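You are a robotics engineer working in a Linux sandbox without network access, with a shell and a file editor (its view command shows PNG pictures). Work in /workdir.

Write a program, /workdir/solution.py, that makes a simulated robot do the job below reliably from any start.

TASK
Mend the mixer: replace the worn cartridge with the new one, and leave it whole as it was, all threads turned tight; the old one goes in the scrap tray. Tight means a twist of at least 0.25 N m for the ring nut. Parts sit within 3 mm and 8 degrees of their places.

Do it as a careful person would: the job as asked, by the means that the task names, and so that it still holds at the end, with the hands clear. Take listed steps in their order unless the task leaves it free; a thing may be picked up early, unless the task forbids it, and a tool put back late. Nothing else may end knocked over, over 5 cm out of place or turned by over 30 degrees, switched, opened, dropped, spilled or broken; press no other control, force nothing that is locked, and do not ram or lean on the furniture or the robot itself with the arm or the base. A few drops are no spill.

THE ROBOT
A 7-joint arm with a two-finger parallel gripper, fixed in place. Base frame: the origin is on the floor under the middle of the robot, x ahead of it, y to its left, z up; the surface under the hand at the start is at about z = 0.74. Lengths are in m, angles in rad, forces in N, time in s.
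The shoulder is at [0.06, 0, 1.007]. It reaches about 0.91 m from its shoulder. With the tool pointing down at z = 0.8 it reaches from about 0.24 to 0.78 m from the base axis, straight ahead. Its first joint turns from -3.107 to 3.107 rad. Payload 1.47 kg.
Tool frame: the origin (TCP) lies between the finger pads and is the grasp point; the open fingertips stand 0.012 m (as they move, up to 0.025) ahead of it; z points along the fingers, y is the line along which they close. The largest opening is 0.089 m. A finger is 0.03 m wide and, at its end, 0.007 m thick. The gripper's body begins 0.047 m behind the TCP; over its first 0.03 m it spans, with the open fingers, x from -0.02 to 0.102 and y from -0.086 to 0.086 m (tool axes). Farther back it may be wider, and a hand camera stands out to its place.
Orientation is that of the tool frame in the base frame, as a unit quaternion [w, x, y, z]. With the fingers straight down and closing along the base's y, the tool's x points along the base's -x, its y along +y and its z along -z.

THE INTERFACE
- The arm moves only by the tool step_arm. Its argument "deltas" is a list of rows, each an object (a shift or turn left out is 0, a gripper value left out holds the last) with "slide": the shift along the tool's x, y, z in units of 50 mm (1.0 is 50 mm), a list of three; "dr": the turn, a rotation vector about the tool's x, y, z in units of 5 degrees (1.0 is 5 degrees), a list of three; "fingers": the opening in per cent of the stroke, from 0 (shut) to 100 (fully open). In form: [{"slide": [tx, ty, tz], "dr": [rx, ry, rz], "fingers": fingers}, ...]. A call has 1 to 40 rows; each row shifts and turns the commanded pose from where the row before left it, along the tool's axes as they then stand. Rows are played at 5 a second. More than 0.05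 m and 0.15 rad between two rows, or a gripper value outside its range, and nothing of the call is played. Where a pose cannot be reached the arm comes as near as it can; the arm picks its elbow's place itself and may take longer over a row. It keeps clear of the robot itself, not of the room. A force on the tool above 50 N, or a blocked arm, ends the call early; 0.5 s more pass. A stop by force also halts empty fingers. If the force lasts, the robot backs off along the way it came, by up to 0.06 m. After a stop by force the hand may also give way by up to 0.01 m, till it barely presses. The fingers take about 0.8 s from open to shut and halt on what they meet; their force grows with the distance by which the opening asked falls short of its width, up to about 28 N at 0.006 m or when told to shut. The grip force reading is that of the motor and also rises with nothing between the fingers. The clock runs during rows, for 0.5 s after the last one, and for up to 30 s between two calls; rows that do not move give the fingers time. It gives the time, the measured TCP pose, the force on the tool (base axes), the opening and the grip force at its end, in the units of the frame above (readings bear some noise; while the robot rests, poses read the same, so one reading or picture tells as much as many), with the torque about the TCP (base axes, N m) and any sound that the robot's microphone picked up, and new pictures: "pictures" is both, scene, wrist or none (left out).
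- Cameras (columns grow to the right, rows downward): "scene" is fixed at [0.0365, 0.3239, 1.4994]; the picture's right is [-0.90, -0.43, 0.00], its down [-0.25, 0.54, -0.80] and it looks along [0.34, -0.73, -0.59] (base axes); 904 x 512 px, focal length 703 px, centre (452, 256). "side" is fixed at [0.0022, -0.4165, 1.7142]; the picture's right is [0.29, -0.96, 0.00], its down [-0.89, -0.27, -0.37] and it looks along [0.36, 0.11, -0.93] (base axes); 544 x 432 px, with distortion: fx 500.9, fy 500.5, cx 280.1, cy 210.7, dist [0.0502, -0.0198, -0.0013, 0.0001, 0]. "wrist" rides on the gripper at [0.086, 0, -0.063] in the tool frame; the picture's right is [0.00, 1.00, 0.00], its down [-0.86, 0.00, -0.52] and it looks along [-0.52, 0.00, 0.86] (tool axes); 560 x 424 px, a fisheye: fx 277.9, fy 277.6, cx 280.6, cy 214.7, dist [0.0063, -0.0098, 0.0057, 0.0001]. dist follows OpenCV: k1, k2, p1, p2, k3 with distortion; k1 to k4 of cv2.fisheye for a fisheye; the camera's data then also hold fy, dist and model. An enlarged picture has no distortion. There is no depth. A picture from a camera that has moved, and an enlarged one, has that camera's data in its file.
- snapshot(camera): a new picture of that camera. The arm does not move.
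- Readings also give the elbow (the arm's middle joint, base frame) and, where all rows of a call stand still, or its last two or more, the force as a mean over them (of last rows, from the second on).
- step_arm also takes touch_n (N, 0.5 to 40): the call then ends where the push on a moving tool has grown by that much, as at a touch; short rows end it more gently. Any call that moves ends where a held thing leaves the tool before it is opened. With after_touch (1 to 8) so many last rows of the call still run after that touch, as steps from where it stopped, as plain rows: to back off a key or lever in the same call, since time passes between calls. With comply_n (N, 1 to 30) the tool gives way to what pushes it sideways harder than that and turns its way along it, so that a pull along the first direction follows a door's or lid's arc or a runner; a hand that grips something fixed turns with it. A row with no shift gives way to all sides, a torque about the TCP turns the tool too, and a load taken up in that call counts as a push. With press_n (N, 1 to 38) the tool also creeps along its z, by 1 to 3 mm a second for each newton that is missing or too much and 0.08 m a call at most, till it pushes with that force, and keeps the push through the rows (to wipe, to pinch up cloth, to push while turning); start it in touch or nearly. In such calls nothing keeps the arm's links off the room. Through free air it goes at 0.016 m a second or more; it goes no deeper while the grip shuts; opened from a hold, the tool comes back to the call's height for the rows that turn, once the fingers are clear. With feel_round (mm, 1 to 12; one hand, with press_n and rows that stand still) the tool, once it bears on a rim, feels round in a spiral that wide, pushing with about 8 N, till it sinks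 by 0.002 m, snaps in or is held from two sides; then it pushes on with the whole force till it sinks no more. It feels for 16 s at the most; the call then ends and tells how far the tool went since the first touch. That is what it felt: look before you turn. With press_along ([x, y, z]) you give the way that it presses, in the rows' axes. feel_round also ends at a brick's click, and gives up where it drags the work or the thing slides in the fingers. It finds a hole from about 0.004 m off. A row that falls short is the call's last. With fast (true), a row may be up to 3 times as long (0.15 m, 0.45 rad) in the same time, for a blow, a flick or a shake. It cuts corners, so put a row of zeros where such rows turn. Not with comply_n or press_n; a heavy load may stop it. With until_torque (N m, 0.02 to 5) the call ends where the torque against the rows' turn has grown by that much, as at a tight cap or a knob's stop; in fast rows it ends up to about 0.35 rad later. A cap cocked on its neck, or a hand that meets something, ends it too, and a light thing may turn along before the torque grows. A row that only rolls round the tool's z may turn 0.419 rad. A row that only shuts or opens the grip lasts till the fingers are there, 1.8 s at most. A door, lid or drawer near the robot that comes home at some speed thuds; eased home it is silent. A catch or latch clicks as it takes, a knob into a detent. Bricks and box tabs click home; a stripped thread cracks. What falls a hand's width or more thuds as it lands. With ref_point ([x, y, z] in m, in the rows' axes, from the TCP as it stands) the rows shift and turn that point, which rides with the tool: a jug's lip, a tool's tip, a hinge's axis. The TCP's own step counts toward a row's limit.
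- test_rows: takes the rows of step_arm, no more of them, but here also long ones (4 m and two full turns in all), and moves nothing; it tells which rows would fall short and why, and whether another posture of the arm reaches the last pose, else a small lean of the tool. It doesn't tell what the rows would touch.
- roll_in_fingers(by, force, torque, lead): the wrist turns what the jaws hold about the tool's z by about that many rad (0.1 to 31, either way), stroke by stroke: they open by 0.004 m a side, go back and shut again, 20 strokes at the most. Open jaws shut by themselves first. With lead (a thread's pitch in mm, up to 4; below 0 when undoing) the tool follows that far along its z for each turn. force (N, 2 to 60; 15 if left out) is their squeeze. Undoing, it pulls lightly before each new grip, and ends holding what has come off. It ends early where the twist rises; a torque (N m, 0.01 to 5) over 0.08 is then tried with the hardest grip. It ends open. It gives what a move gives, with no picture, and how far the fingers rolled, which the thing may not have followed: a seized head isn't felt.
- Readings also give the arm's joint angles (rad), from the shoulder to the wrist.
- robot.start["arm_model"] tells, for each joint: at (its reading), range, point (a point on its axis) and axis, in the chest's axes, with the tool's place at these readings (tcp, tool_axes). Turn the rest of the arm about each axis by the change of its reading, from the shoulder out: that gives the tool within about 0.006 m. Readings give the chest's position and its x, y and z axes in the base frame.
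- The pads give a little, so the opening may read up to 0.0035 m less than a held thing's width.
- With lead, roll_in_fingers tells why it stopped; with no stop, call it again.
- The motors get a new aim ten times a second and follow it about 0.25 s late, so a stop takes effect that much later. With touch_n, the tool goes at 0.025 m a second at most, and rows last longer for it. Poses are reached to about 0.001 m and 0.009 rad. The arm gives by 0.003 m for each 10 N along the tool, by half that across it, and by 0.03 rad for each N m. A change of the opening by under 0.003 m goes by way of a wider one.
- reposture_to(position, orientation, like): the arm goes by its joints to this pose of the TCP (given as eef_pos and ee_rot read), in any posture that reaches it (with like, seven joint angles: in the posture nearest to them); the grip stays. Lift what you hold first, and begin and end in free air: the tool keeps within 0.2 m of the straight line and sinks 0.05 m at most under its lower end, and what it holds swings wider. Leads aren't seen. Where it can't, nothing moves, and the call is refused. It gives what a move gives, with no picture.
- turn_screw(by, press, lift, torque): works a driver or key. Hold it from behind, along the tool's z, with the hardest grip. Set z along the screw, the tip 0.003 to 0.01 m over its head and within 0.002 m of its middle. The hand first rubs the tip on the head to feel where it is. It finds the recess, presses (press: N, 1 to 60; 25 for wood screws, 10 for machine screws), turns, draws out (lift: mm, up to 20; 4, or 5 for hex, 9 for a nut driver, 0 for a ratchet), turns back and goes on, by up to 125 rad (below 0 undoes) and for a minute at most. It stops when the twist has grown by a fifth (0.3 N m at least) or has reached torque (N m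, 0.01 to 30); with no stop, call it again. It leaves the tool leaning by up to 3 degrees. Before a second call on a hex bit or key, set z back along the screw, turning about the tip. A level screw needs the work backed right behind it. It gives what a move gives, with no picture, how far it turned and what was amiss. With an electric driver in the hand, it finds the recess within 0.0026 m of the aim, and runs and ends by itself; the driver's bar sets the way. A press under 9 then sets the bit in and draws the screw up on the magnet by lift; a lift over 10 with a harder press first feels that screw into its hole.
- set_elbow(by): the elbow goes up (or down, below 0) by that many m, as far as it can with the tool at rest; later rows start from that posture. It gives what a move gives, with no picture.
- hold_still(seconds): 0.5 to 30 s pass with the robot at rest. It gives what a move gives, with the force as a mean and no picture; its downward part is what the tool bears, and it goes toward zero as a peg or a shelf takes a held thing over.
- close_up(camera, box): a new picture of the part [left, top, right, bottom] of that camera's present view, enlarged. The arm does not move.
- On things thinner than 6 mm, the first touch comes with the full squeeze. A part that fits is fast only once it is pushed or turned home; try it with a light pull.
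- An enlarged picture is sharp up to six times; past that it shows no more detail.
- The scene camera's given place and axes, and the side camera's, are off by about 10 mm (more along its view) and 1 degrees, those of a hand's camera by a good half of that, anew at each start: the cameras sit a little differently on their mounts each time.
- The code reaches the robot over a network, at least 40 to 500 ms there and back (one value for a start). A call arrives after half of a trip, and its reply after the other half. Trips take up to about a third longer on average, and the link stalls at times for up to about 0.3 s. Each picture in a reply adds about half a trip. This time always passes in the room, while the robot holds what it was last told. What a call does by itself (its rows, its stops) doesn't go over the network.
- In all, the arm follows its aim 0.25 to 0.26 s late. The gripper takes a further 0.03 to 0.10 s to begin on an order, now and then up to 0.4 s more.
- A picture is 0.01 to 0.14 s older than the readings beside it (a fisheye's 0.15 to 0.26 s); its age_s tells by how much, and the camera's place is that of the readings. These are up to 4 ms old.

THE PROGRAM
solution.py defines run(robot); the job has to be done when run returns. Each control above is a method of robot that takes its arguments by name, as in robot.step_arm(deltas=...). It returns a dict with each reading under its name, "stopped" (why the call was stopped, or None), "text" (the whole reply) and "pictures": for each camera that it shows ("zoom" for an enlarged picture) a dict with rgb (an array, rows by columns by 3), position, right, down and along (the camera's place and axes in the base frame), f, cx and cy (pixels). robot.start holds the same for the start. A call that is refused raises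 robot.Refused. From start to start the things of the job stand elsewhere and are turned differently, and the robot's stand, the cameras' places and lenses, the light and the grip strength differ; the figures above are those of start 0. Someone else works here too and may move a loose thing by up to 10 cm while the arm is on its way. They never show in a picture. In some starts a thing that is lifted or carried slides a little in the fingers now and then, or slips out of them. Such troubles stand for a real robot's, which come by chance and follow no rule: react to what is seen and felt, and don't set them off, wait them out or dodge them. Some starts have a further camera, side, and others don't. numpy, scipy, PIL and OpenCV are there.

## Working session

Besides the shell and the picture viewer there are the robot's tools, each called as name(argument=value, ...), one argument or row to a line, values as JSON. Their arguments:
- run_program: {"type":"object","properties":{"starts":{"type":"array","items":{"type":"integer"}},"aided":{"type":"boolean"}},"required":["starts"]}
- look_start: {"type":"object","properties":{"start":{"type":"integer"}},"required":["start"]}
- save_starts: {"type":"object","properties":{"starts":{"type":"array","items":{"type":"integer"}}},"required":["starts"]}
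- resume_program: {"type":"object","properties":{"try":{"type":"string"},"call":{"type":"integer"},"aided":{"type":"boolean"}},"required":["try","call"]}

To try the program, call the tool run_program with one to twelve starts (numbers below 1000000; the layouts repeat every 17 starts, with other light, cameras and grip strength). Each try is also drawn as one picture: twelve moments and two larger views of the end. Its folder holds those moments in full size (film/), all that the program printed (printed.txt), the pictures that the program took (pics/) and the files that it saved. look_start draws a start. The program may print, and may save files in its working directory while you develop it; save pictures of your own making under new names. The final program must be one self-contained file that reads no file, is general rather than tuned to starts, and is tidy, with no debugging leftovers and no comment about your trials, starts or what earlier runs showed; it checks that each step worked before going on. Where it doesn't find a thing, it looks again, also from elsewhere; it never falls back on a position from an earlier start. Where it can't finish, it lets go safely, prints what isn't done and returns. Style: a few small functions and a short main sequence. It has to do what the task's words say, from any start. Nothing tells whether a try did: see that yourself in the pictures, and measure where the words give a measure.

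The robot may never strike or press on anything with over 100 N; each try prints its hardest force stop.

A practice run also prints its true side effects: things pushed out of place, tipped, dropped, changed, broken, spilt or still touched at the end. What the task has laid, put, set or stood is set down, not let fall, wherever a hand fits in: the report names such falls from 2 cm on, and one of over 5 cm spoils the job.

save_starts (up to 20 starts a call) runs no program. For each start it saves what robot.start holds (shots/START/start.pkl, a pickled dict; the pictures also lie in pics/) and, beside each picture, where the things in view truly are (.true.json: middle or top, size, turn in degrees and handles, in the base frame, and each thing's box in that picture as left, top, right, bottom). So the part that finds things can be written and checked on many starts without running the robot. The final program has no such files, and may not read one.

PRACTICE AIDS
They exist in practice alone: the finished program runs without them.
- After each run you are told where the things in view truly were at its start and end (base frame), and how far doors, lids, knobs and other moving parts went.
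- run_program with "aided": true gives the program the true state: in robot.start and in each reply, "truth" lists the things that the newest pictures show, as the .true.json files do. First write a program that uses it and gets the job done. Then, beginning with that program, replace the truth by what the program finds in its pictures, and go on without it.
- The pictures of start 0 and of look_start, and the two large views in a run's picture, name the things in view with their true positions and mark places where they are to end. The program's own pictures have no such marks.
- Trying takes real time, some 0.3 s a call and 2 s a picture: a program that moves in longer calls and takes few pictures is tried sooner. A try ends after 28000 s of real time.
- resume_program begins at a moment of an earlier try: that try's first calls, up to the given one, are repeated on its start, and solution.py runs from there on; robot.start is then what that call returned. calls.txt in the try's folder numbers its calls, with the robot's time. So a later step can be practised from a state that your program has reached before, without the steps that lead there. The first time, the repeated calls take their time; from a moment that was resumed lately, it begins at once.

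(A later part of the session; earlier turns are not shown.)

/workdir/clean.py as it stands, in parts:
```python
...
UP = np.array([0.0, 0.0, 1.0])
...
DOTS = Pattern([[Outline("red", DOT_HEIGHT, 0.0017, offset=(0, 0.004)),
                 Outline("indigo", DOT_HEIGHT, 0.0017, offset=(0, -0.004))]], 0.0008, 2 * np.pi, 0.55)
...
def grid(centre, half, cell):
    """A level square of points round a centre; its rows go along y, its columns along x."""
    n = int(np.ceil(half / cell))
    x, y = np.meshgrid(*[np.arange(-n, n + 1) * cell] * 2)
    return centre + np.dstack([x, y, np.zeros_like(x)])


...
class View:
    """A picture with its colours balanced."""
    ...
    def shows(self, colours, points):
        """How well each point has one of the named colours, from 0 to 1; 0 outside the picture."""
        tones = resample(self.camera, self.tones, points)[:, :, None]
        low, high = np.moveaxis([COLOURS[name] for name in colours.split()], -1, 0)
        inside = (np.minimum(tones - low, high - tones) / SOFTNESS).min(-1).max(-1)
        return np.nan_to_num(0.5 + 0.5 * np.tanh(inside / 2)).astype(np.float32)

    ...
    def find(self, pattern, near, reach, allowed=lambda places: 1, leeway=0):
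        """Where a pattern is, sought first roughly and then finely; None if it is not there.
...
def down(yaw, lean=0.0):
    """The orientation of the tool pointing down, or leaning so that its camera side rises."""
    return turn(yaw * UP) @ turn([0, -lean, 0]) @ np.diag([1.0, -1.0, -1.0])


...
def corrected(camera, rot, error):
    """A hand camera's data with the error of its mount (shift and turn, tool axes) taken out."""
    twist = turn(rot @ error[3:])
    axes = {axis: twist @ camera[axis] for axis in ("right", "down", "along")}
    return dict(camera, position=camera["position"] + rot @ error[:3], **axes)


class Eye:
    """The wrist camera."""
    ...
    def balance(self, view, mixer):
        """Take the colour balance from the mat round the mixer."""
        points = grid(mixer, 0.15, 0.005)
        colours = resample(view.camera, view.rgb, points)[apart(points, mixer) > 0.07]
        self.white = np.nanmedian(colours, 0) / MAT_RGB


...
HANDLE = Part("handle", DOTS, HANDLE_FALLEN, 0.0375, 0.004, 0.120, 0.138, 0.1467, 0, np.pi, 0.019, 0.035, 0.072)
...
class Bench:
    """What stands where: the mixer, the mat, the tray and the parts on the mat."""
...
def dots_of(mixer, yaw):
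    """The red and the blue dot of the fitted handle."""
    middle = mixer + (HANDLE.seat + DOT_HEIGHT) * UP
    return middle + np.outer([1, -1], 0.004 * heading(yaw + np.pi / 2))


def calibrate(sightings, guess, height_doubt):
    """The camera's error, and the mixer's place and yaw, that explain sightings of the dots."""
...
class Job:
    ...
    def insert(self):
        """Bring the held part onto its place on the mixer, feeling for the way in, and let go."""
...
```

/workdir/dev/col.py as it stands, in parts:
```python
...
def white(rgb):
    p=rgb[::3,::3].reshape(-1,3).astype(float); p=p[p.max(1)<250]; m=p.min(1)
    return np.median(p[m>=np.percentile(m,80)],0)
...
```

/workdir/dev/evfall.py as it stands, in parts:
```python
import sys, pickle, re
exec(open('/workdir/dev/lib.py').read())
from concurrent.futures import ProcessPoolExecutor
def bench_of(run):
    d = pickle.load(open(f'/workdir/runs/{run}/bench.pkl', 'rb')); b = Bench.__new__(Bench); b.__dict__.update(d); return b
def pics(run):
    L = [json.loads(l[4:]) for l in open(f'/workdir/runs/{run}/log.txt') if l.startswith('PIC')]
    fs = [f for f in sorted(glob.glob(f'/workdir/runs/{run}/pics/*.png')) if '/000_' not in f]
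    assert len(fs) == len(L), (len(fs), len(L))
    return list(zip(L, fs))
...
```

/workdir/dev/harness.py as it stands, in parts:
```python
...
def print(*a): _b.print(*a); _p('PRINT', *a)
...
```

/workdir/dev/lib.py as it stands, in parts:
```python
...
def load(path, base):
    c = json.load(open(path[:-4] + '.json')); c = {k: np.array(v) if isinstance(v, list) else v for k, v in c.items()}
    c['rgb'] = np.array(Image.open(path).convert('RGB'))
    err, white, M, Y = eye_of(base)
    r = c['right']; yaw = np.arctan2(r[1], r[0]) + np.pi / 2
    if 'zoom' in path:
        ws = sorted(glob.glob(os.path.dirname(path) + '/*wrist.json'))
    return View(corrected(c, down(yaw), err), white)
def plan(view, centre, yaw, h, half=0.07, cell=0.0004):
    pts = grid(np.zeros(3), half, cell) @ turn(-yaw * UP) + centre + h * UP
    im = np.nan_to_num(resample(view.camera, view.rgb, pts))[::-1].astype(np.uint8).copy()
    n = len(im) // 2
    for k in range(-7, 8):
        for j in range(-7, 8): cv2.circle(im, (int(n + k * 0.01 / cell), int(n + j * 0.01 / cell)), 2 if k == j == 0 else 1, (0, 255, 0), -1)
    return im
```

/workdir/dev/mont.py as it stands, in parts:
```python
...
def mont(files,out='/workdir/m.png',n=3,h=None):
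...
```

```bash
cd /workdir; ls runs | tail -14; cmp clean.py solution.py && echo clean; ls runs/062_start1019 runs/062_start1019/pics | head -60; head -80 runs/062_start1019/calls.txt | cut -c1-220
```

```text
061_start1010
061_start1011
062_start1007
062_start1012
062_start1013
062_start1014
062_start1015
062_start1016
062_start1017
062_start1018
062_start1019
062_start1020
062_start1021
062_start1022
clean
runs/062_start1019:
calls.txt
film
film.png
pics
printed.txt
solution.py

runs/062_start1019/pics:
000_scene.json
000_scene.png
000_side.json
000_side.png
000_wrist.json
000_wrist.png
004_wrist.json
004_wrist.png
006_zoom.json
006_zoom.png
010_zoom.json
010_zoom.png
012_wrist.json
012_wrist.png
016_zoom.json
016_zoom.png
018_wrist.json
018_wrist.png
022_zoom.json
022_zoom.png
024_wrist.json
024_wrist.png
028_zoom.json
028_zoom.png
030_wrist.json
030_wrist.png
033_zoom.json
033_zoom.png
037_zoom.json
037_zoom.png
041_zoom.json
041_zoom.png
072_wrist.json
072_wrist.png
126_wrist.json
126_wrist.png
131_zoom.json
131_zoom.png
136_wrist.json
136_wrist.png
141_wrist.json
141_wrist.png
145_zoom.json
145_zoom.png
150_wrist.json
150_wrist.png
155_zoom.json
155_zoom.png
160_wrist.json
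160_wrist.png
166_wrist.json
1 4.4 s step_arm
2 5.2 s step_arm
3 5.2 s snapshot
4 6.1 s step_arm
5 6.2 s close_up
6 10.9 s step_arm
7 11.7 s step_arm
8 11.7 s close_up
9 12.9 s step_arm
10 13.1 s snapshot
11 16.1 s step_arm
12 16.9 s step_arm
13 17.0 s close_up
14 18.2 s step_arm
15 18.3 s snapshot
16 21.3 s step_arm
17 22.1 s step_arm
18 22.2 s close_up
19 23.6 s step_arm
20 23.7 s snapshot
21 26.8 s step_arm
22 27.6 s step_arm
23 27.7 s close_up
24 29.1 s step_arm
25 29.2 s snapshot
26 30.5 s step_arm
27 31.2 s step_arm
28 31.5 s close_up
29 35.5 s step_arm
30 36.3 s step_arm
31 36.5 s close_up
32 40.5 s step_arm
33 41.3 s step_arm
34 41.4 s close_up
35 43.9 s step_arm
36 44.7 s step_arm
37 49.8 s step_arm
38 51.6 s step_arm
39 53.0 s step_arm
40 62.9 s step_arm
41 65.5 s step_arm
42 66.4 s step_arm
43 67.6 s step_arm
44 68.4 s step_arm
45 69.2 s step_arm
46 74.4 s step_arm
47 76.2 s step_arm
48 77.8 s step_arm
49 79.6 s step_arm
50 80.5 s step_arm
51 81.3 s step_arm
52 83.8 s step_arm
53 85.4 s step_arm
54 86.8 s step_arm
55 88.4 s step_arm
56 101.0 s step_arm
57 101.8 s step_arm
58 101.9 s snapshot
59 105.6 s step_arm
60 108.8 s step_arm
61 110.5 s step_arm
62 111.8 s step_arm
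63 113.6 s step_arm
64 115.6 s step_arm
65 117.0 s step_arm
66 118.6 s step_arm
67 120.4 s step_arm
68 122.0 s step_arm
69 123.2 s step_arm
70 124.0 s step_arm
71 124.8 s step_arm
72 125.6 s step_arm
73 131.0 s step_arm
74 132.8 s step_arm
75 134.2 s step_arm
76 135.0 s step_arm
77 136.6 s step_arm
78 137.6 s step_arm
79 138.3 s step_arm
80 140.7 s step_arm
```

View /workdir/runs/062_start1019/film.png

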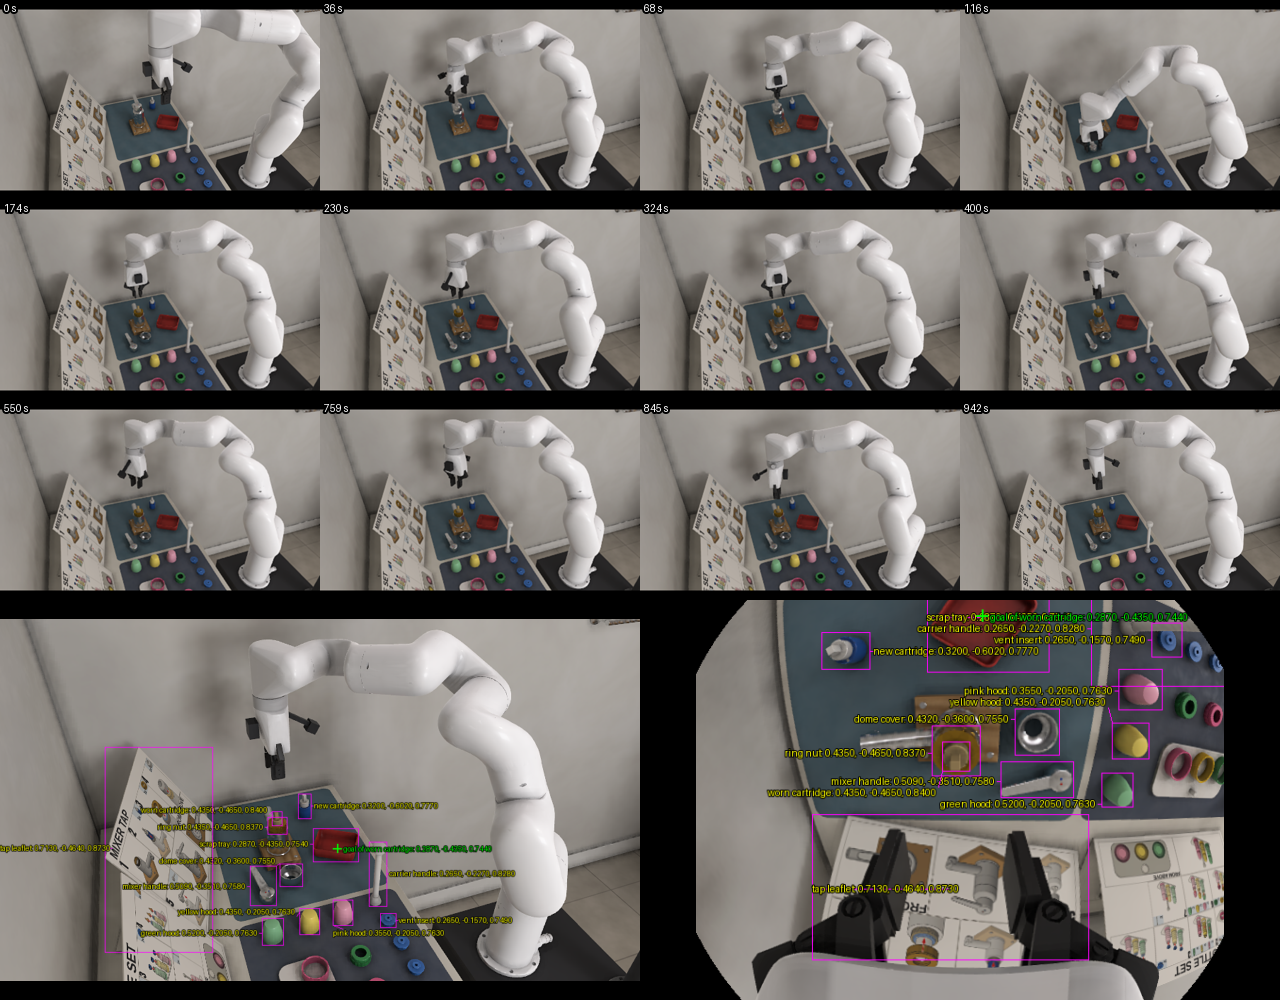

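View /workdir/runs/062_start1015/film.png

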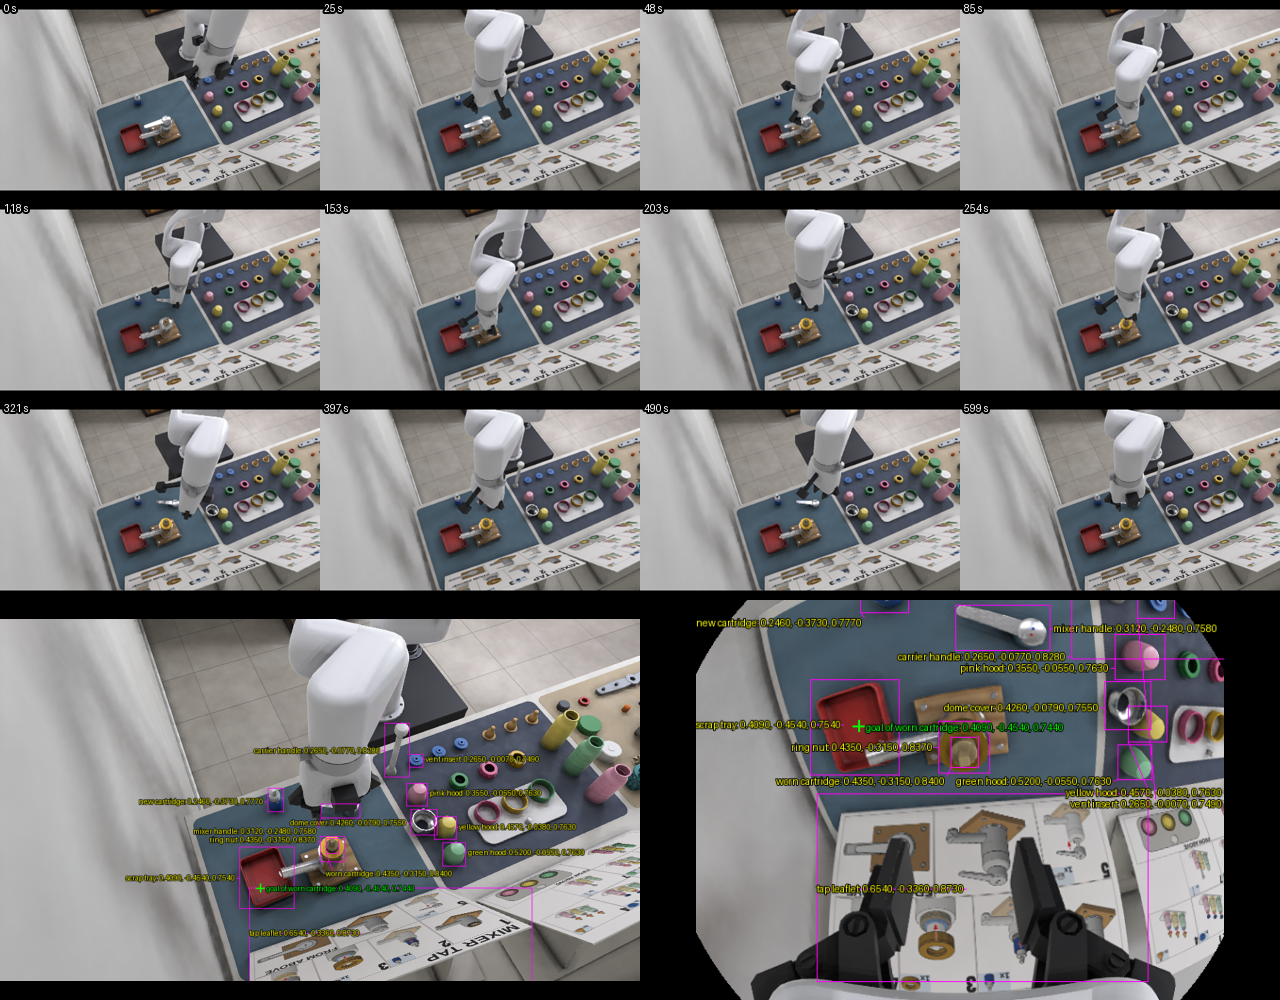

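```bash
cd /workdir && cat dev/mont.py dev/lib.py dev/x_drop.py dev/x_lay.py dev/harness.py; sed -n 78,125p runs/062_start1019/calls.txt | tr '\n' ';'; echo; sed -n 78,135p runs/062_start1015/calls.txt| tr '\n' ';'; ls runs/062_start1015/pics | grep png | tr '\n' ' '
```

```text
import sys, cv2, numpy as np
def mont(files,out='/workdir/m.png',n=3,h=None):
    ims=[cv2.imread(f) if isinstance(f,str) else f for f in files]
    H=h or max(i.shape[0] for i in ims)
    ims=[cv2.resize(i,(int(i.shape[1]*H/i.shape[0]),H),interpolation=cv2.INTER_CUBIC if H>i.shape[0] else cv2.INTER_AREA) for i in ims]
    for f,i in zip(files,ims):
        if isinstance(f,str): cv2.putText(i,f.split('/')[-1][:-4],(5,18),0,0.6,(0,0,255),2)
    rows=[np.hstack(ims[i:i+n]) for i in range(0,len(ims),n)]
    W=max(r.shape[1] for r in rows)
    cv2.imwrite(out,np.vstack([np.pad(r,((0,0),(0,W-r.shape[1]),(0,0))) for r in rows]))
if __name__=='__main__':
    mont(sys.argv[3:],n=int(sys.argv[1]),h=int(sys.argv[2]))
import json, glob, os, sys
exec(open('/workdir/clean.py').read())
from PIL import Image
np.set_printoptions(precision=4, suppress=True, linewidth=200)
def eye_of(run):
    e = json.loads([l for l in open(f'/workdir/runs/{run}/log.txt') if l.startswith('EYE')][-1][4:])
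    return np.array(e[0]), np.array(e[1]), np.array(e[2]), e[3]
_TOOL = np.array([[0, 1, 0], [-0.857, 0, -0.515], [-0.515, 0, 0.857]])
def load(path, base):
    c = json.load(open(path[:-4] + '.json')); c = {k: np.array(v) if isinstance(v, list) else v for k, v in c.items()}
    c['rgb'] = np.array(Image.open(path).convert('RGB'))
    err, white, M, Y = eye_of(base)
    r = c['right']; yaw = np.arctan2(r[1], r[0]) + np.pi / 2
    if 'zoom' in path:
        ws = sorted(glob.glob(os.path.dirname(path) + '/*wrist.json'))
    return View(corrected(c, down(yaw), err), white)
def plan(view, centre, yaw, h, half=0.07, cell=0.0004):
    pts = grid(np.zeros(3), half, cell) @ turn(-yaw * UP) + centre + h * UP
    im = np.nan_to_num(resample(view.camera, view.rgb, pts))[::-1].astype(np.uint8).copy()
    n = len(im) // 2
    for k in range(-7, 8):
        for j in range(-7, 8): cv2.circle(im, (int(n + k * 0.01 / cell), int(n + j * 0.01 / cell)), 2 if k == j == 0 else 1, (0, 255, 0), -1)
    return im

class _Done(Exception): pass
_st = {'turned': 0, 'drops': 0}
_park, _turn_over = Job.park, Job.quarter_turn
def _tilt(job):
    job.arm.robot.snapshot(camera='wrist'); t = _truth['mixer handle']; return t['centre'], t['yaw'], t['tilt']
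def _dpark(self):
    arm = self.arm
    if _st['turned']:
        _park(self); self.rise(); print('END', _tilt(self)); raise _Done
    _st['drops'] += 1
    if _st['drops'] > 4: raise _Done
    place, yaw = self.bench.parking_pose(arm.grip)
    self.travel(place, yaw)
    self.bench.lying[HANDLE] = Found(1, place, yaw + arm.grip.yaw)
    rng = np.random.default_rng(int(arm.now['t'] * 100))
    arm.go(place + rng.uniform(0.09, 0.14) * UP)
    arm.play([{'dr': [rng.choice([-1, 1]) * rng.uniform(0.8, 1.6), 0, 0]}] * 3 + [{'dr': [0, 0, 0]}]); arm.aim = arm.pos, arm.rot
    arm.fingers(0.045); arm.go(arm.level(0.97)); print('DROPPED', _tilt(self))
    raise Setback('dropped by the harness')
def _dturn(self, *a):
    _st['turned'] += 1; _turn_over(self, *a); print('TURNED', _tilt(self))
Job.park, Job.quarter_turn = _dpark, _dturn
def run(robot):
    try: _run(_Spy(robot))
    except _Done: pass

def _st(job, name):
    job.arm.robot.snapshot(camera='wrist'); t = _truth[name]; return t['centre'], t['yaw'], t.get('tilt')
_TN = {'toppled handle': 'mixer handle', 'toppled ring nut': 'ring nut'}
_qt = Job.quarter_turn
def _dqt(self, toppled, *a):
    _qt(self, toppled, *a); print('TURNED', _st(self, _cur[0]))
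Job.quarter_turn = _dqt
_cur = [None]
def _lay(job, part, name):
    arm = job.arm; grip = arm.grip; _cur[0] = name
    place, yaw = job.bench.turning_pose(NEW_DOWN)
    job.travel(place, yaw); job.bench.lying[part] = Found(1, place, 0)
    if part is NUT:
        job.set_down(place); job.rise(); t = TOPPLED[THREAD_UP]
        for x, h in t.turns[:1]: job.quarter_turn(t, place + x * heading(yaw), h)
    else:
        arm.lean = 1.15; arm.go(place + 0.12 * UP - 0.05 * heading(yaw), step=0.006); arm.move(arm.level(place[2] + 0.03), step=0.003, touch_n=3)
        arm.fingers(0.06); arm.go(arm.pos - 0.03 * heading(yaw) + 0.02 * UP); arm.lean = 0; job.rise()
    print('LAID', _st(job, name))
_lay0 = _lay
def _lay(job, *a):
    try: _lay0(job, *a)
    except Setback as e: print('LAY FAILED', e); job.recover()
def _again(job, part):
    if not job.arm.grip: job.pick(part)
def _run(robot):
    arm = Arm(robot); eye = Eye(arm); job = Job(arm, eye, survey(arm, eye))
    for p in (HANDLE, DOME): job.attempt(job.remove, p)
    job.attempt(job.pick, NUT); _lay(job, NUT, 'ring nut')
    print('NUT', job.attempt(job.remove, NUT), _st(job, 'ring nut'))
    job.attempt(job.pick, WORN); _lay(job, WORN, 'worn cartridge')
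    print('WORN', job.attempt(job.scrap), _st(job, 'worn cartridge'))
    job.attempt(job.pick_from_mat, NEW); _lay(job, NEW, 'new cartridge')
    print('NEW', job.attempt(job.remove, NEW), _st(job, 'new cartridge'))
TRIES = 3


# ======== development harness (not part of the program) ========
import builtins as _b, json as _json, inspect as _ins
_log = open('log.txt', 'w'); _truth = {}; _n = [0]
np.set_printoptions(precision=4, suppress=True, linewidth=200)
def _p(*a): _b.print(*a, file=_log, flush=True)
def print(*a): _b.print(*a); _p('PRINT', *a)
def _who():
    return '>'.join(f.function for f in _ins.stack(0)[::-1] if f.function in ('quarter_turn','make_room','turn_over','survey','find_mixer','feel_top','scan','visit','grasp','lift','set_down','park','scrap','insert','unscrew','screw_on','centre_cartridge','tighten','recover','travel','let_go','pick_from_mat','pick_from_mixer'))
class _Spy:
    def __init__(s, robot):
        s._r = robot; s.start = robot.start; s.Refused = robot.Refused; s._note(robot.start)
    def _note(s, r):
        for t in r.get('truth') or []: _truth[t['name']] = dict(t, n=_n[0])
    def __getattr__(s, name):
        def call(**k):
            r = getattr(s._r, name)(**k); _n[0] += 1; s._note(r)
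            if name in ('snapshot', 'close_up'):
                _p('PIC', _json.dumps({'tag': _who(), 'n': _n[0], 'truth': {n: t for n, t in _truth.items() if any(w in n for w in ('cartridge','dome','mixer','nut','scrap','leaflet'))}}))
            else:
                R = Rotation.from_quat(np.roll(r['ee_rot'], -1)).as_matrix()
                _p('  #%d' % _n[0], name[:4], _who(), *[a for a in k if a not in ('deltas','position','orientation','like')], 't%.0f' % r['t'], r['eef_pos'], 'y%.1f' % np.degrees(yaw_of(R)), 'F', r['force'], 'T', r['torque'][2], 'o', r['opening'], 'j', *(r['joint angles'] if 'quarter_turn' in _who() else (r['joint angles'][2], r['joint angles'][6])), r.get('heard', ''), (r['stopped'] or '')[:70])
            return r
        return call
_NAMES = {id(DOTS): 'mixer handle', id(DOME_TOP): 'dome cover', id(NUT_TOP): 'ring nut', id(NEW_BODY): 'new cartridge', id(WORN_BODY): 'worn cartridge', id(TRAY_RIM): 'scrap', id(BOARD): 'board', id(HANDLE_FALLEN): 'toppled', id(NUT_FALLEN): 'fallen nut', id(NEW_FALLEN): 'fallen new', id(WORN_FALLEN): 'fallen worn'}
def _where(name):
    t = _truth[name]; yaw = np.radians(t['yaw']); p = np.array(t.get('centre') or t['top'])
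    return (p - 0.036 * heading(yaw) if name == 'mixer handle' else p), yaw, t.get('tilt')
_find = View.find
def _spy_find(self, pattern, near, reach, *a, **k):
    f = _find(self, pattern, near, reach, *a, **k); name = _NAMES.get(id(pattern), '?'); e = ''
    if f and name in _truth:
        p, y, tilt = _where(name); yy = cartridge_yaw(self, f.place) if name == 'new cartridge' else f.yaw if pattern.period else None
        e = 'err %.1f' % (apart(p, f.place) * 1000) + ('' if yy is None else ' yaw %.1f' % np.degrees(wrap(2 * (yy - y)) / 2))
    _p('FIND', _n[0], name, 'reach %.3f' % reach, 'none' if not f else '%.2f %s' % (f.score, f.place), e)
    return f
View.find = _spy_find
_cal = calibrate
def calibrate(*a):
    o = _cal(*a); _p('CAL', len(a[0]), o[0] * 1000, o[1], '%.1f' % np.degrees(o[2])); return o
_feel = feel_top
def feel_top(arm, m, part, *a):
    o = _feel(arm, m, part, *a); _p('FEEL', part.name, '%.1f' % (o * 1000), arm.snapped); return o
_best = Bench.best_pose
def _spy_best(self, part, boxes, places, yaws, costs=0):
    o = _best(self, part, boxes, places, yaws, costs)
    _p('POSE', part.name, len(places), np.round((o[0] - self.mixer) @ turn(self.yaw * UP), 3)[:2], 'yaw %.0f room %.3f' % (np.degrees(wrap(o[1] - self.yaw)), o[2]))
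    if len(places) > 100 and False:
        im = np.zeros((420, 420, 3), np.uint8)
        for pts, col in ((self.spots, (80, 80, 0)), (self.obstacles[self.obstacles[:, 2] < 0.05], (0, 255, 255)), (self.obstacles[self.obstacles[:, 2] > 0.05], (0, 0, 255)), (o[0][None], (255, 255, 255))):
            for q in (pts - self.mixer) @ turn(self.yaw * UP): cv2.circle(im, (int(210 + q[0] * 500), int(210 - q[1] * 500)), 2, col, -1)
        cv2.imwrite('map.png', im)
    return o
Bench.best_pose = _spy_best
_survey = survey
def survey(arm, eye):
    b = _survey(arm, eye); import pickle; pickle.dump({k: ({p.name: f and tuple(f[:3]) for p, f in v.items()} if k == 'lying' else v and tuple(v[:3]) if k == 'tray' else v) for k, v in vars(b).items()}, open('bench.pkl', 'wb')); _p('EYE', _json.dumps([eye.error.tolist(), eye.white.tolist(), b.mixer.tolist(), b.yaw])); return b
_run = run
def run(robot):
    _run(_Spy(robot))
78 137.6 s step_arm;79 138.3 s step_arm;80 140.7 s step_arm;81 142.3 s step_arm;82 143.9 s step_arm;83 146.1 s step_arm;84 161.5 s step_arm;85 165.1 s step_arm;86 166.5 s step_arm;87 167.3 s step_arm;88 168.7 s step_arm;89 174.1 s step_arm;90 174.9 s step_arm;91 176.5 s step_arm;92 177.5 s step_arm;93 178.3 s step_arm;94 179.1 s step_arm;95 179.9 s step_arm;96 186.2 s step_arm;97 187.9 s step_arm;98 189.7 s step_arm;99 190.7 s step_arm;100 193.9 s step_arm;101 194.7 s step_arm;102 195.5 s step_arm;103 195.6 s snapshot;104 203.1 s step_arm;105 204.6 s step_arm;106 205.4 s step_arm;107 205.5 s close_up;108 207.0 s step_arm;109 211.9 s step_arm;110 212.7 s step_arm;111 213.5 s step_arm;112 213.7 s snapshot;113 216.8 s step_arm;114 217.6 s step_arm;115 218.4 s step_arm;116 218.5 s snapshot;117 220.8 s step_arm;118 222.2 s step_arm;119 222.9 s step_arm;120 223.1 s close_up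;121 224.5 s step_arm;122 226.1 s step_arm;123 226.9 s step_arm;124 227.7 s step_arm;125 227.8 s snapshot;
78 154.6 s step_arm;79 156.4 s step_arm;80 158.9 s step_arm;81 171.1 s step_arm;82 172.1 s step_arm;83 172.4 s snapshot;84 174.8 s step_arm;85 176.4 s step_arm;86 178.4 s step_arm;87 179.4 s step_arm;88 180.4 s step_arm;89 180.7 s close_up;90 183.1 s step_arm;91 186.2 s step_arm;92 187.2 s step_arm;93 188.1 s step_arm;94 188.4 s snapshot;95 191.8 s step_arm;96 192.8 s step_arm;97 193.8 s step_arm;98 194.1 s snapshot;99 197.5 s step_arm;100 198.5 s step_arm;101 199.5 s step_arm;102 199.8 s snapshot;103 203.2 s step_arm;104 204.2 s step_arm;105 205.1 s step_arm;106 205.4 s snapshot;107 207.0 s step_arm;108 208.4 s step_arm;109 209.4 s step_arm;110 209.7 s snapshot;111 211.7 s step_arm;112 214.1 s step_arm;113 215.5 s step_arm;114 216.5 s step_arm;115 216.8 s snapshot;116 218.4 s step_arm;117 220.8 s step_arm;118 222.3 s step_arm;119 223.2 s step_arm;120 223.5 s snapshot;121 225.2 s step_arm;122 227.6 s step_arm;123 229.0 s step_arm;124 230.0 s step_arm;125 230.2 s snapshot;126 232.0 s step_arm;127 234.4 s step_arm;128 235.8 s step_arm;129 236.8 s step_arm;130 237.1 s snapshot;131 238.8 s step_arm;132 241.2 s step_arm;133 242.6 s step_arm;134 243.5 s step_arm;135 243.8 s snapshot;000_scene.png 000_side.png 000_wrist.png 004_wrist.png 006_zoom.png 010_zoom.png 012_wrist.png 016_zoom.png 018_wrist.png 022_zoom.png 024_wrist.png 028_zoom.png 030_wrist.png 034_zoom.png 038_zoom.png 042_zoom.png 073_wrist.png 104_wrist.png 111_zoom.png 116_wrist.png 121_wrist.png 125_wrist.png 130_wrist.png 134_wrist.png 140_wrist.png 145_wrist.png 151_wrist.png 156_wrist.png 162_wrist.png 179_wrist.png 183_wrist.png 187_wrist.png 192_wrist.png 196_wrist.png 201_wrist.png 207_wrist.png 212_wrist.png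 217_wrist.png 223_wrist.png 241_wrist.png 245_wrist.png 249_wrist.png 253_wrist.png 258_wrist.png 263_wrist.png 268_wrist.png 274_wrist.png 279_wrist.png 284_wrist.png 304_wrist.png 308_wrist.png 312_wrist.png 316_wrist.png 321_wrist.png 326_wrist.png 331_wrist.png 337_wrist.png 342_wrist.png 347_wrist.png 363_wrist.png 367_wrist.png 372_wrist.png 376_wrist.png 380_wrist.png 385_wrist.png 390_wrist.png 396_wrist.png 401_wrist.png 406_wrist.png 
```

```bash
cd /workdir && python3 dev/mont.py 4 330 runs/062_start1019/pics/{126_wrist,131_zoom,136_wrist,141_wrist,145_zoom,150_wrist,155_zoom,160_wrist}.png; ls runs/062_start1019/film
```

```text
00_0s.png
01_36s.png
02_68s.png
03_116s.png
04_174s.png
05_230s.png
06_324s.png
07_400s.png
08_550s.png
09_759s.png
10_845s.png
11_942s.png
```

View /workdir/m.png

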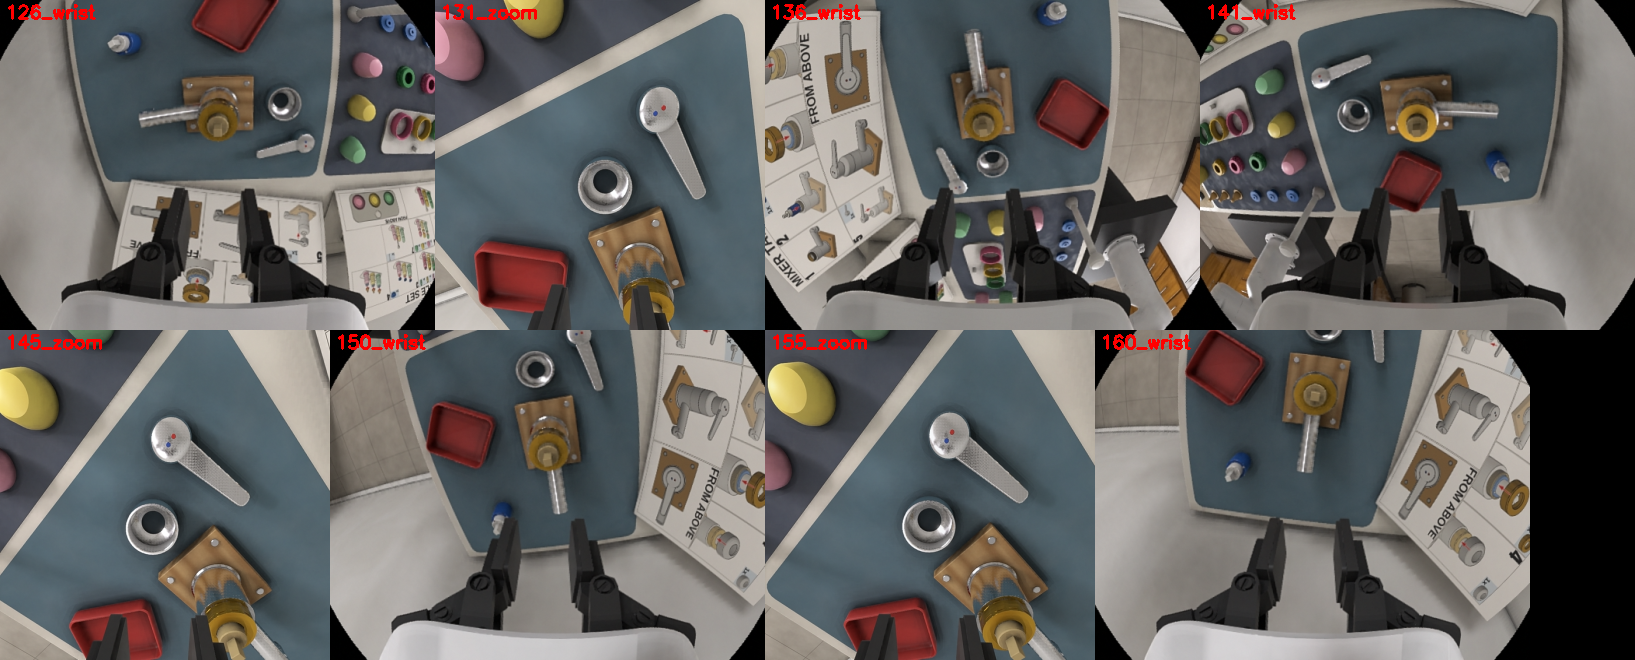

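```bash
cd /workdir && python3 dev/mont.py 4 330 runs/062_start1015/pics/{104_wrist,111_zoom,116_wrist,121_wrist,125_wrist,134_wrist,156_wrist,162_wrist}.png; cat runs/062_start1019/pics/131_zoom.json | head -30 | tr -d '\n '; grep -h "dome cover" shots/*/pics/000_wrist.true.json 2>/dev/null | head -2 | cut -c1-600; ls shots | head -3; ls dev
```

```text
{"position":[0.4601,-0.2933,1.0221],"right":[0.9228,-0.3851,0.0004],"down":[-0.3304,-0.7914,0.5143],"along":[-0.1977,-0.4748,-0.8576],"f":441.0,"cx":286.6,"cy":439.8,"age_s":0.233}{"time_s": 0.0, "things": [{"name": "new cartridge", "centre": [0.248, -0.276, 0.777], "size": [0.035, 0.035, 0.075], "yaw": 17.0, "tilt": 0, "foot_top_z": [0.74, 0.815], "box": [95, -10, 143, 28]}, {"name": "dome cover", "centre": [0.435, -0.265, 0.843], "size": [0.055, 0.055, 0.029], "yaw": -90.0, "tilt": 0, "foot_top_z": [0.828, 0.857], "box": [94, 97, 135, 140]}, {"name": "mixer handle", "centre": [0.435, -0.301, 0.878], "size": [0.11, 0.038, 0.035], "yaw": -90.0, "tilt": 0, "foot_top_z": [0.86, 0.895], "box": [48, 107, 119, 148]}, {"name": "scrap", "top": [0.407, -0.417, 0.744], "size": [
{"time_s": 0.0, "things": [{"name": "new cartridge", "centre": [0.659, 0.331, 0.777], "size": [0.035, 0.035, 0.075], "yaw": 148.0, "tilt": 0, "foot_top_z": [0.74, 0.815], "box": [361, 264, 381, 295]}, {"name": "dome cover", "centre": [0.465, 0.485, 0.843], "size": [0.055, 0.055, 0.029], "yaw": 0.0, "tilt": 0, "foot_top_z": [0.828, 0.857], "box": [462, 203, 492, 236]}, {"name": "mixer handle", "centre": [0.501, 0.485, 0.878], "size": [0.11, 0.038, 0.035], "yaw": 0.0, "tilt": 0, "foot_top_z": [0.86, 0.895], "box": [471, 217, 499, 278]}, {"name": "scrap", "top": [0.517, 0.345, 0.744], "size": [0.
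0
1
10
aided.py
base.py
build.sh
col.py
col2.py
ctx.sh
ev.py
evall.py
evfall.py
evtop.py
fix.json
geo.py
harness.py
lib.py
mont.py
picof.py
pics.py
resume.py
rl.sh
sub.py
sum.py
t1.py
t2.py
t3.py
t4.py
turnmap.py
vis0.py
x_centre.py
x_drop.py
x_lay.py
x_look.py
x_meas.py
x_push.py
x_resid.py
x_right.py
x_right2.py
x_slip.py
x_tip.py
```

View /workdir/m.png

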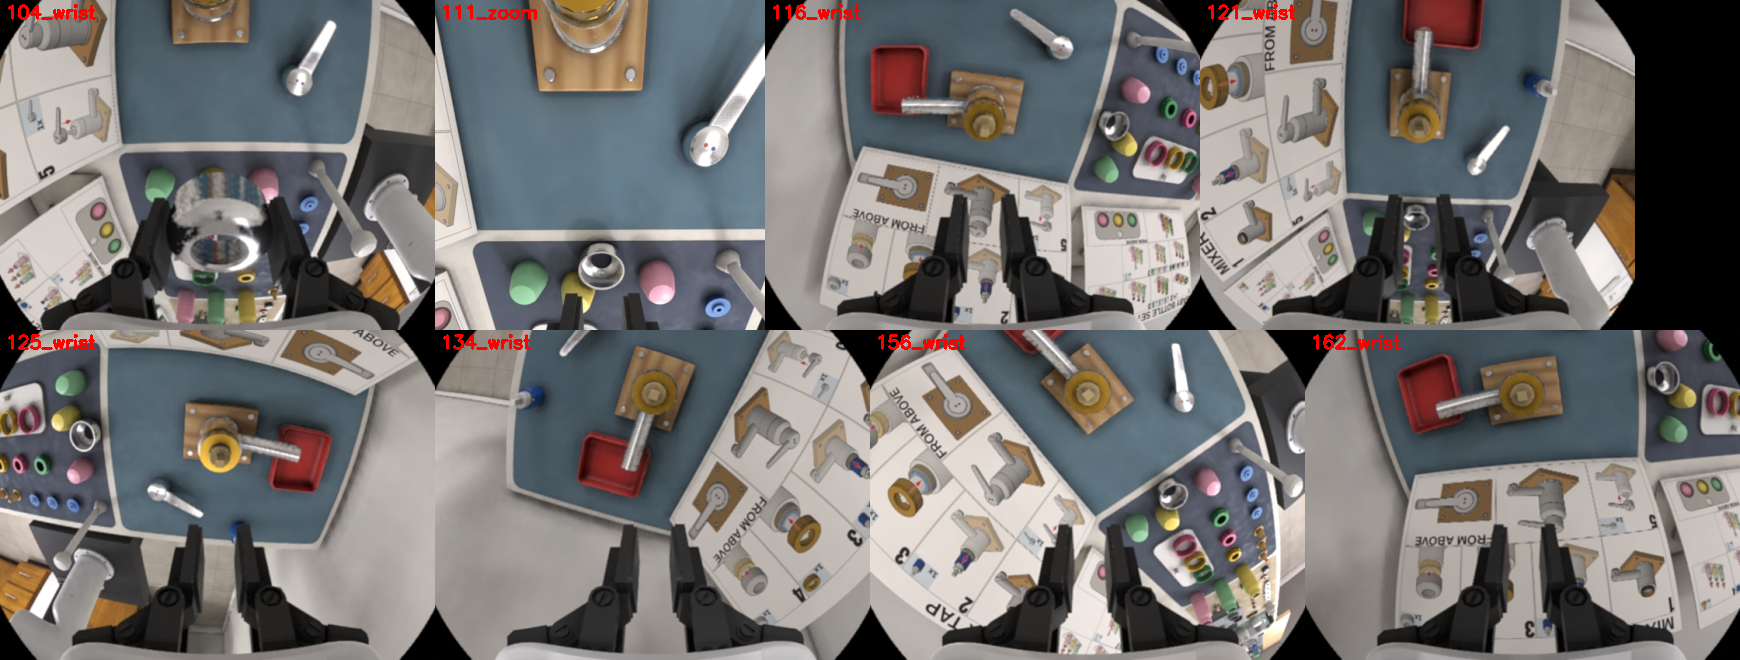

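```bash
cd /workdir && cat > dev/offsurvey.py <<'E'
# rebuild the survey of an unaided run from its pictures
import sys, pickle, re
exec(open('/workdir/dev/lib.py').read())
def raw(path):
    c = json.load(open(path[:-4] + '.json')); c = {k: np.array(v) if isinstance(v, list) else v for k, v in c.items()}
    c['rgb'] = np.array(Image.open(path).convert('RGB'))
    r = c['right']; return c, down(np.arctan2(r[1], r[0]) + np.pi / 2)
run = sys.argv[1]; guess = np.array([float(sys.argv[2]), float(sys.argv[3]), 0.74])
fs = [f for f in sorted(glob.glob(f'/workdir/runs/{run}/pics/*.png')) if '/000_' not in f][:13]
eye = Eye.__new__(Eye); eye.balance(View(raw(fs[0])[0]), guess)
S = []; W = []
for f in fs[2:]:
    c, rot = raw(f)
    if 'zoom' in f:
        h = View(c, eye.white).find(DOTS, guess + HANDLE.seat * UP, 0.035)
        if h: S.append((c, rot, dots_of(h.place - HANDLE.seat * UP, h.yaw)))
    else: W.append((c, rot))
err, M, Y = calibrate(S, guess, 0.0001); print(len(S), err * 1000, M, np.degrees(Y))
b = Bench(M, Y, [View(corrected(c, rot, err), eye.white) for c, rot in W])
pickle.dump(vars(b), open(f'/workdir/runs/{run}/bench.pkl', 'wb'))
open(f'/workdir/runs/{run}/log.txt', 'w').write('EYE ' + json.dumps([err.tolist(), eye.white.tolist(), M.tolist(), Y]) + '\n')
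E
python3 dev/offsurvey.py 062_start1019 0.435 -0.465; python3 dev/offsurvey.py 062_start1015 0.435 -0.315
cat > /tmp/pl.py <<'E'
exec(open('/workdir/dev/lib.py').read()); sys.path.insert(0,'/workdir/dev'); from mont import mont
ims=[]
for run,c,fs in (('062_start1019',[0.432,-0.36,0.74],['131_zoom','145_zoom','126_wrist','141_wrist']),('062_start1015',[0.426,-0.079,0.74],['111_zoom','116_wrist','125_wrist','156_wrist'])):
    for f in fs:
        v=load(f'/workdir/runs/{run}/pics/{f}.png',run)
        ims.append(plan(v,np.array(c),0,0.029,half=0.05,cell=0.0003)[...,::-1].copy())
        pts=grid(np.array(c)+0.029*UP,0.05,0.0003); s=v.shows('silver',pts)[::-1]
        ims.append(np.dstack([s*255]*3).astype(np.uint8))
mont(ims,n=4)
E
python3 /tmp/pl.py
```

```text
7 [-5.6169  2.7921 -5.1588 14.3638 18.4817 -4.0791] [ 0.435  -0.4653  0.74  ] -89.99798029211017
7 [-2.0202 -0.5823 -1.4155  0.9663  3.6988  0.6915] [ 0.4353 -0.3146  0.74  ] -89.73845043765431
```

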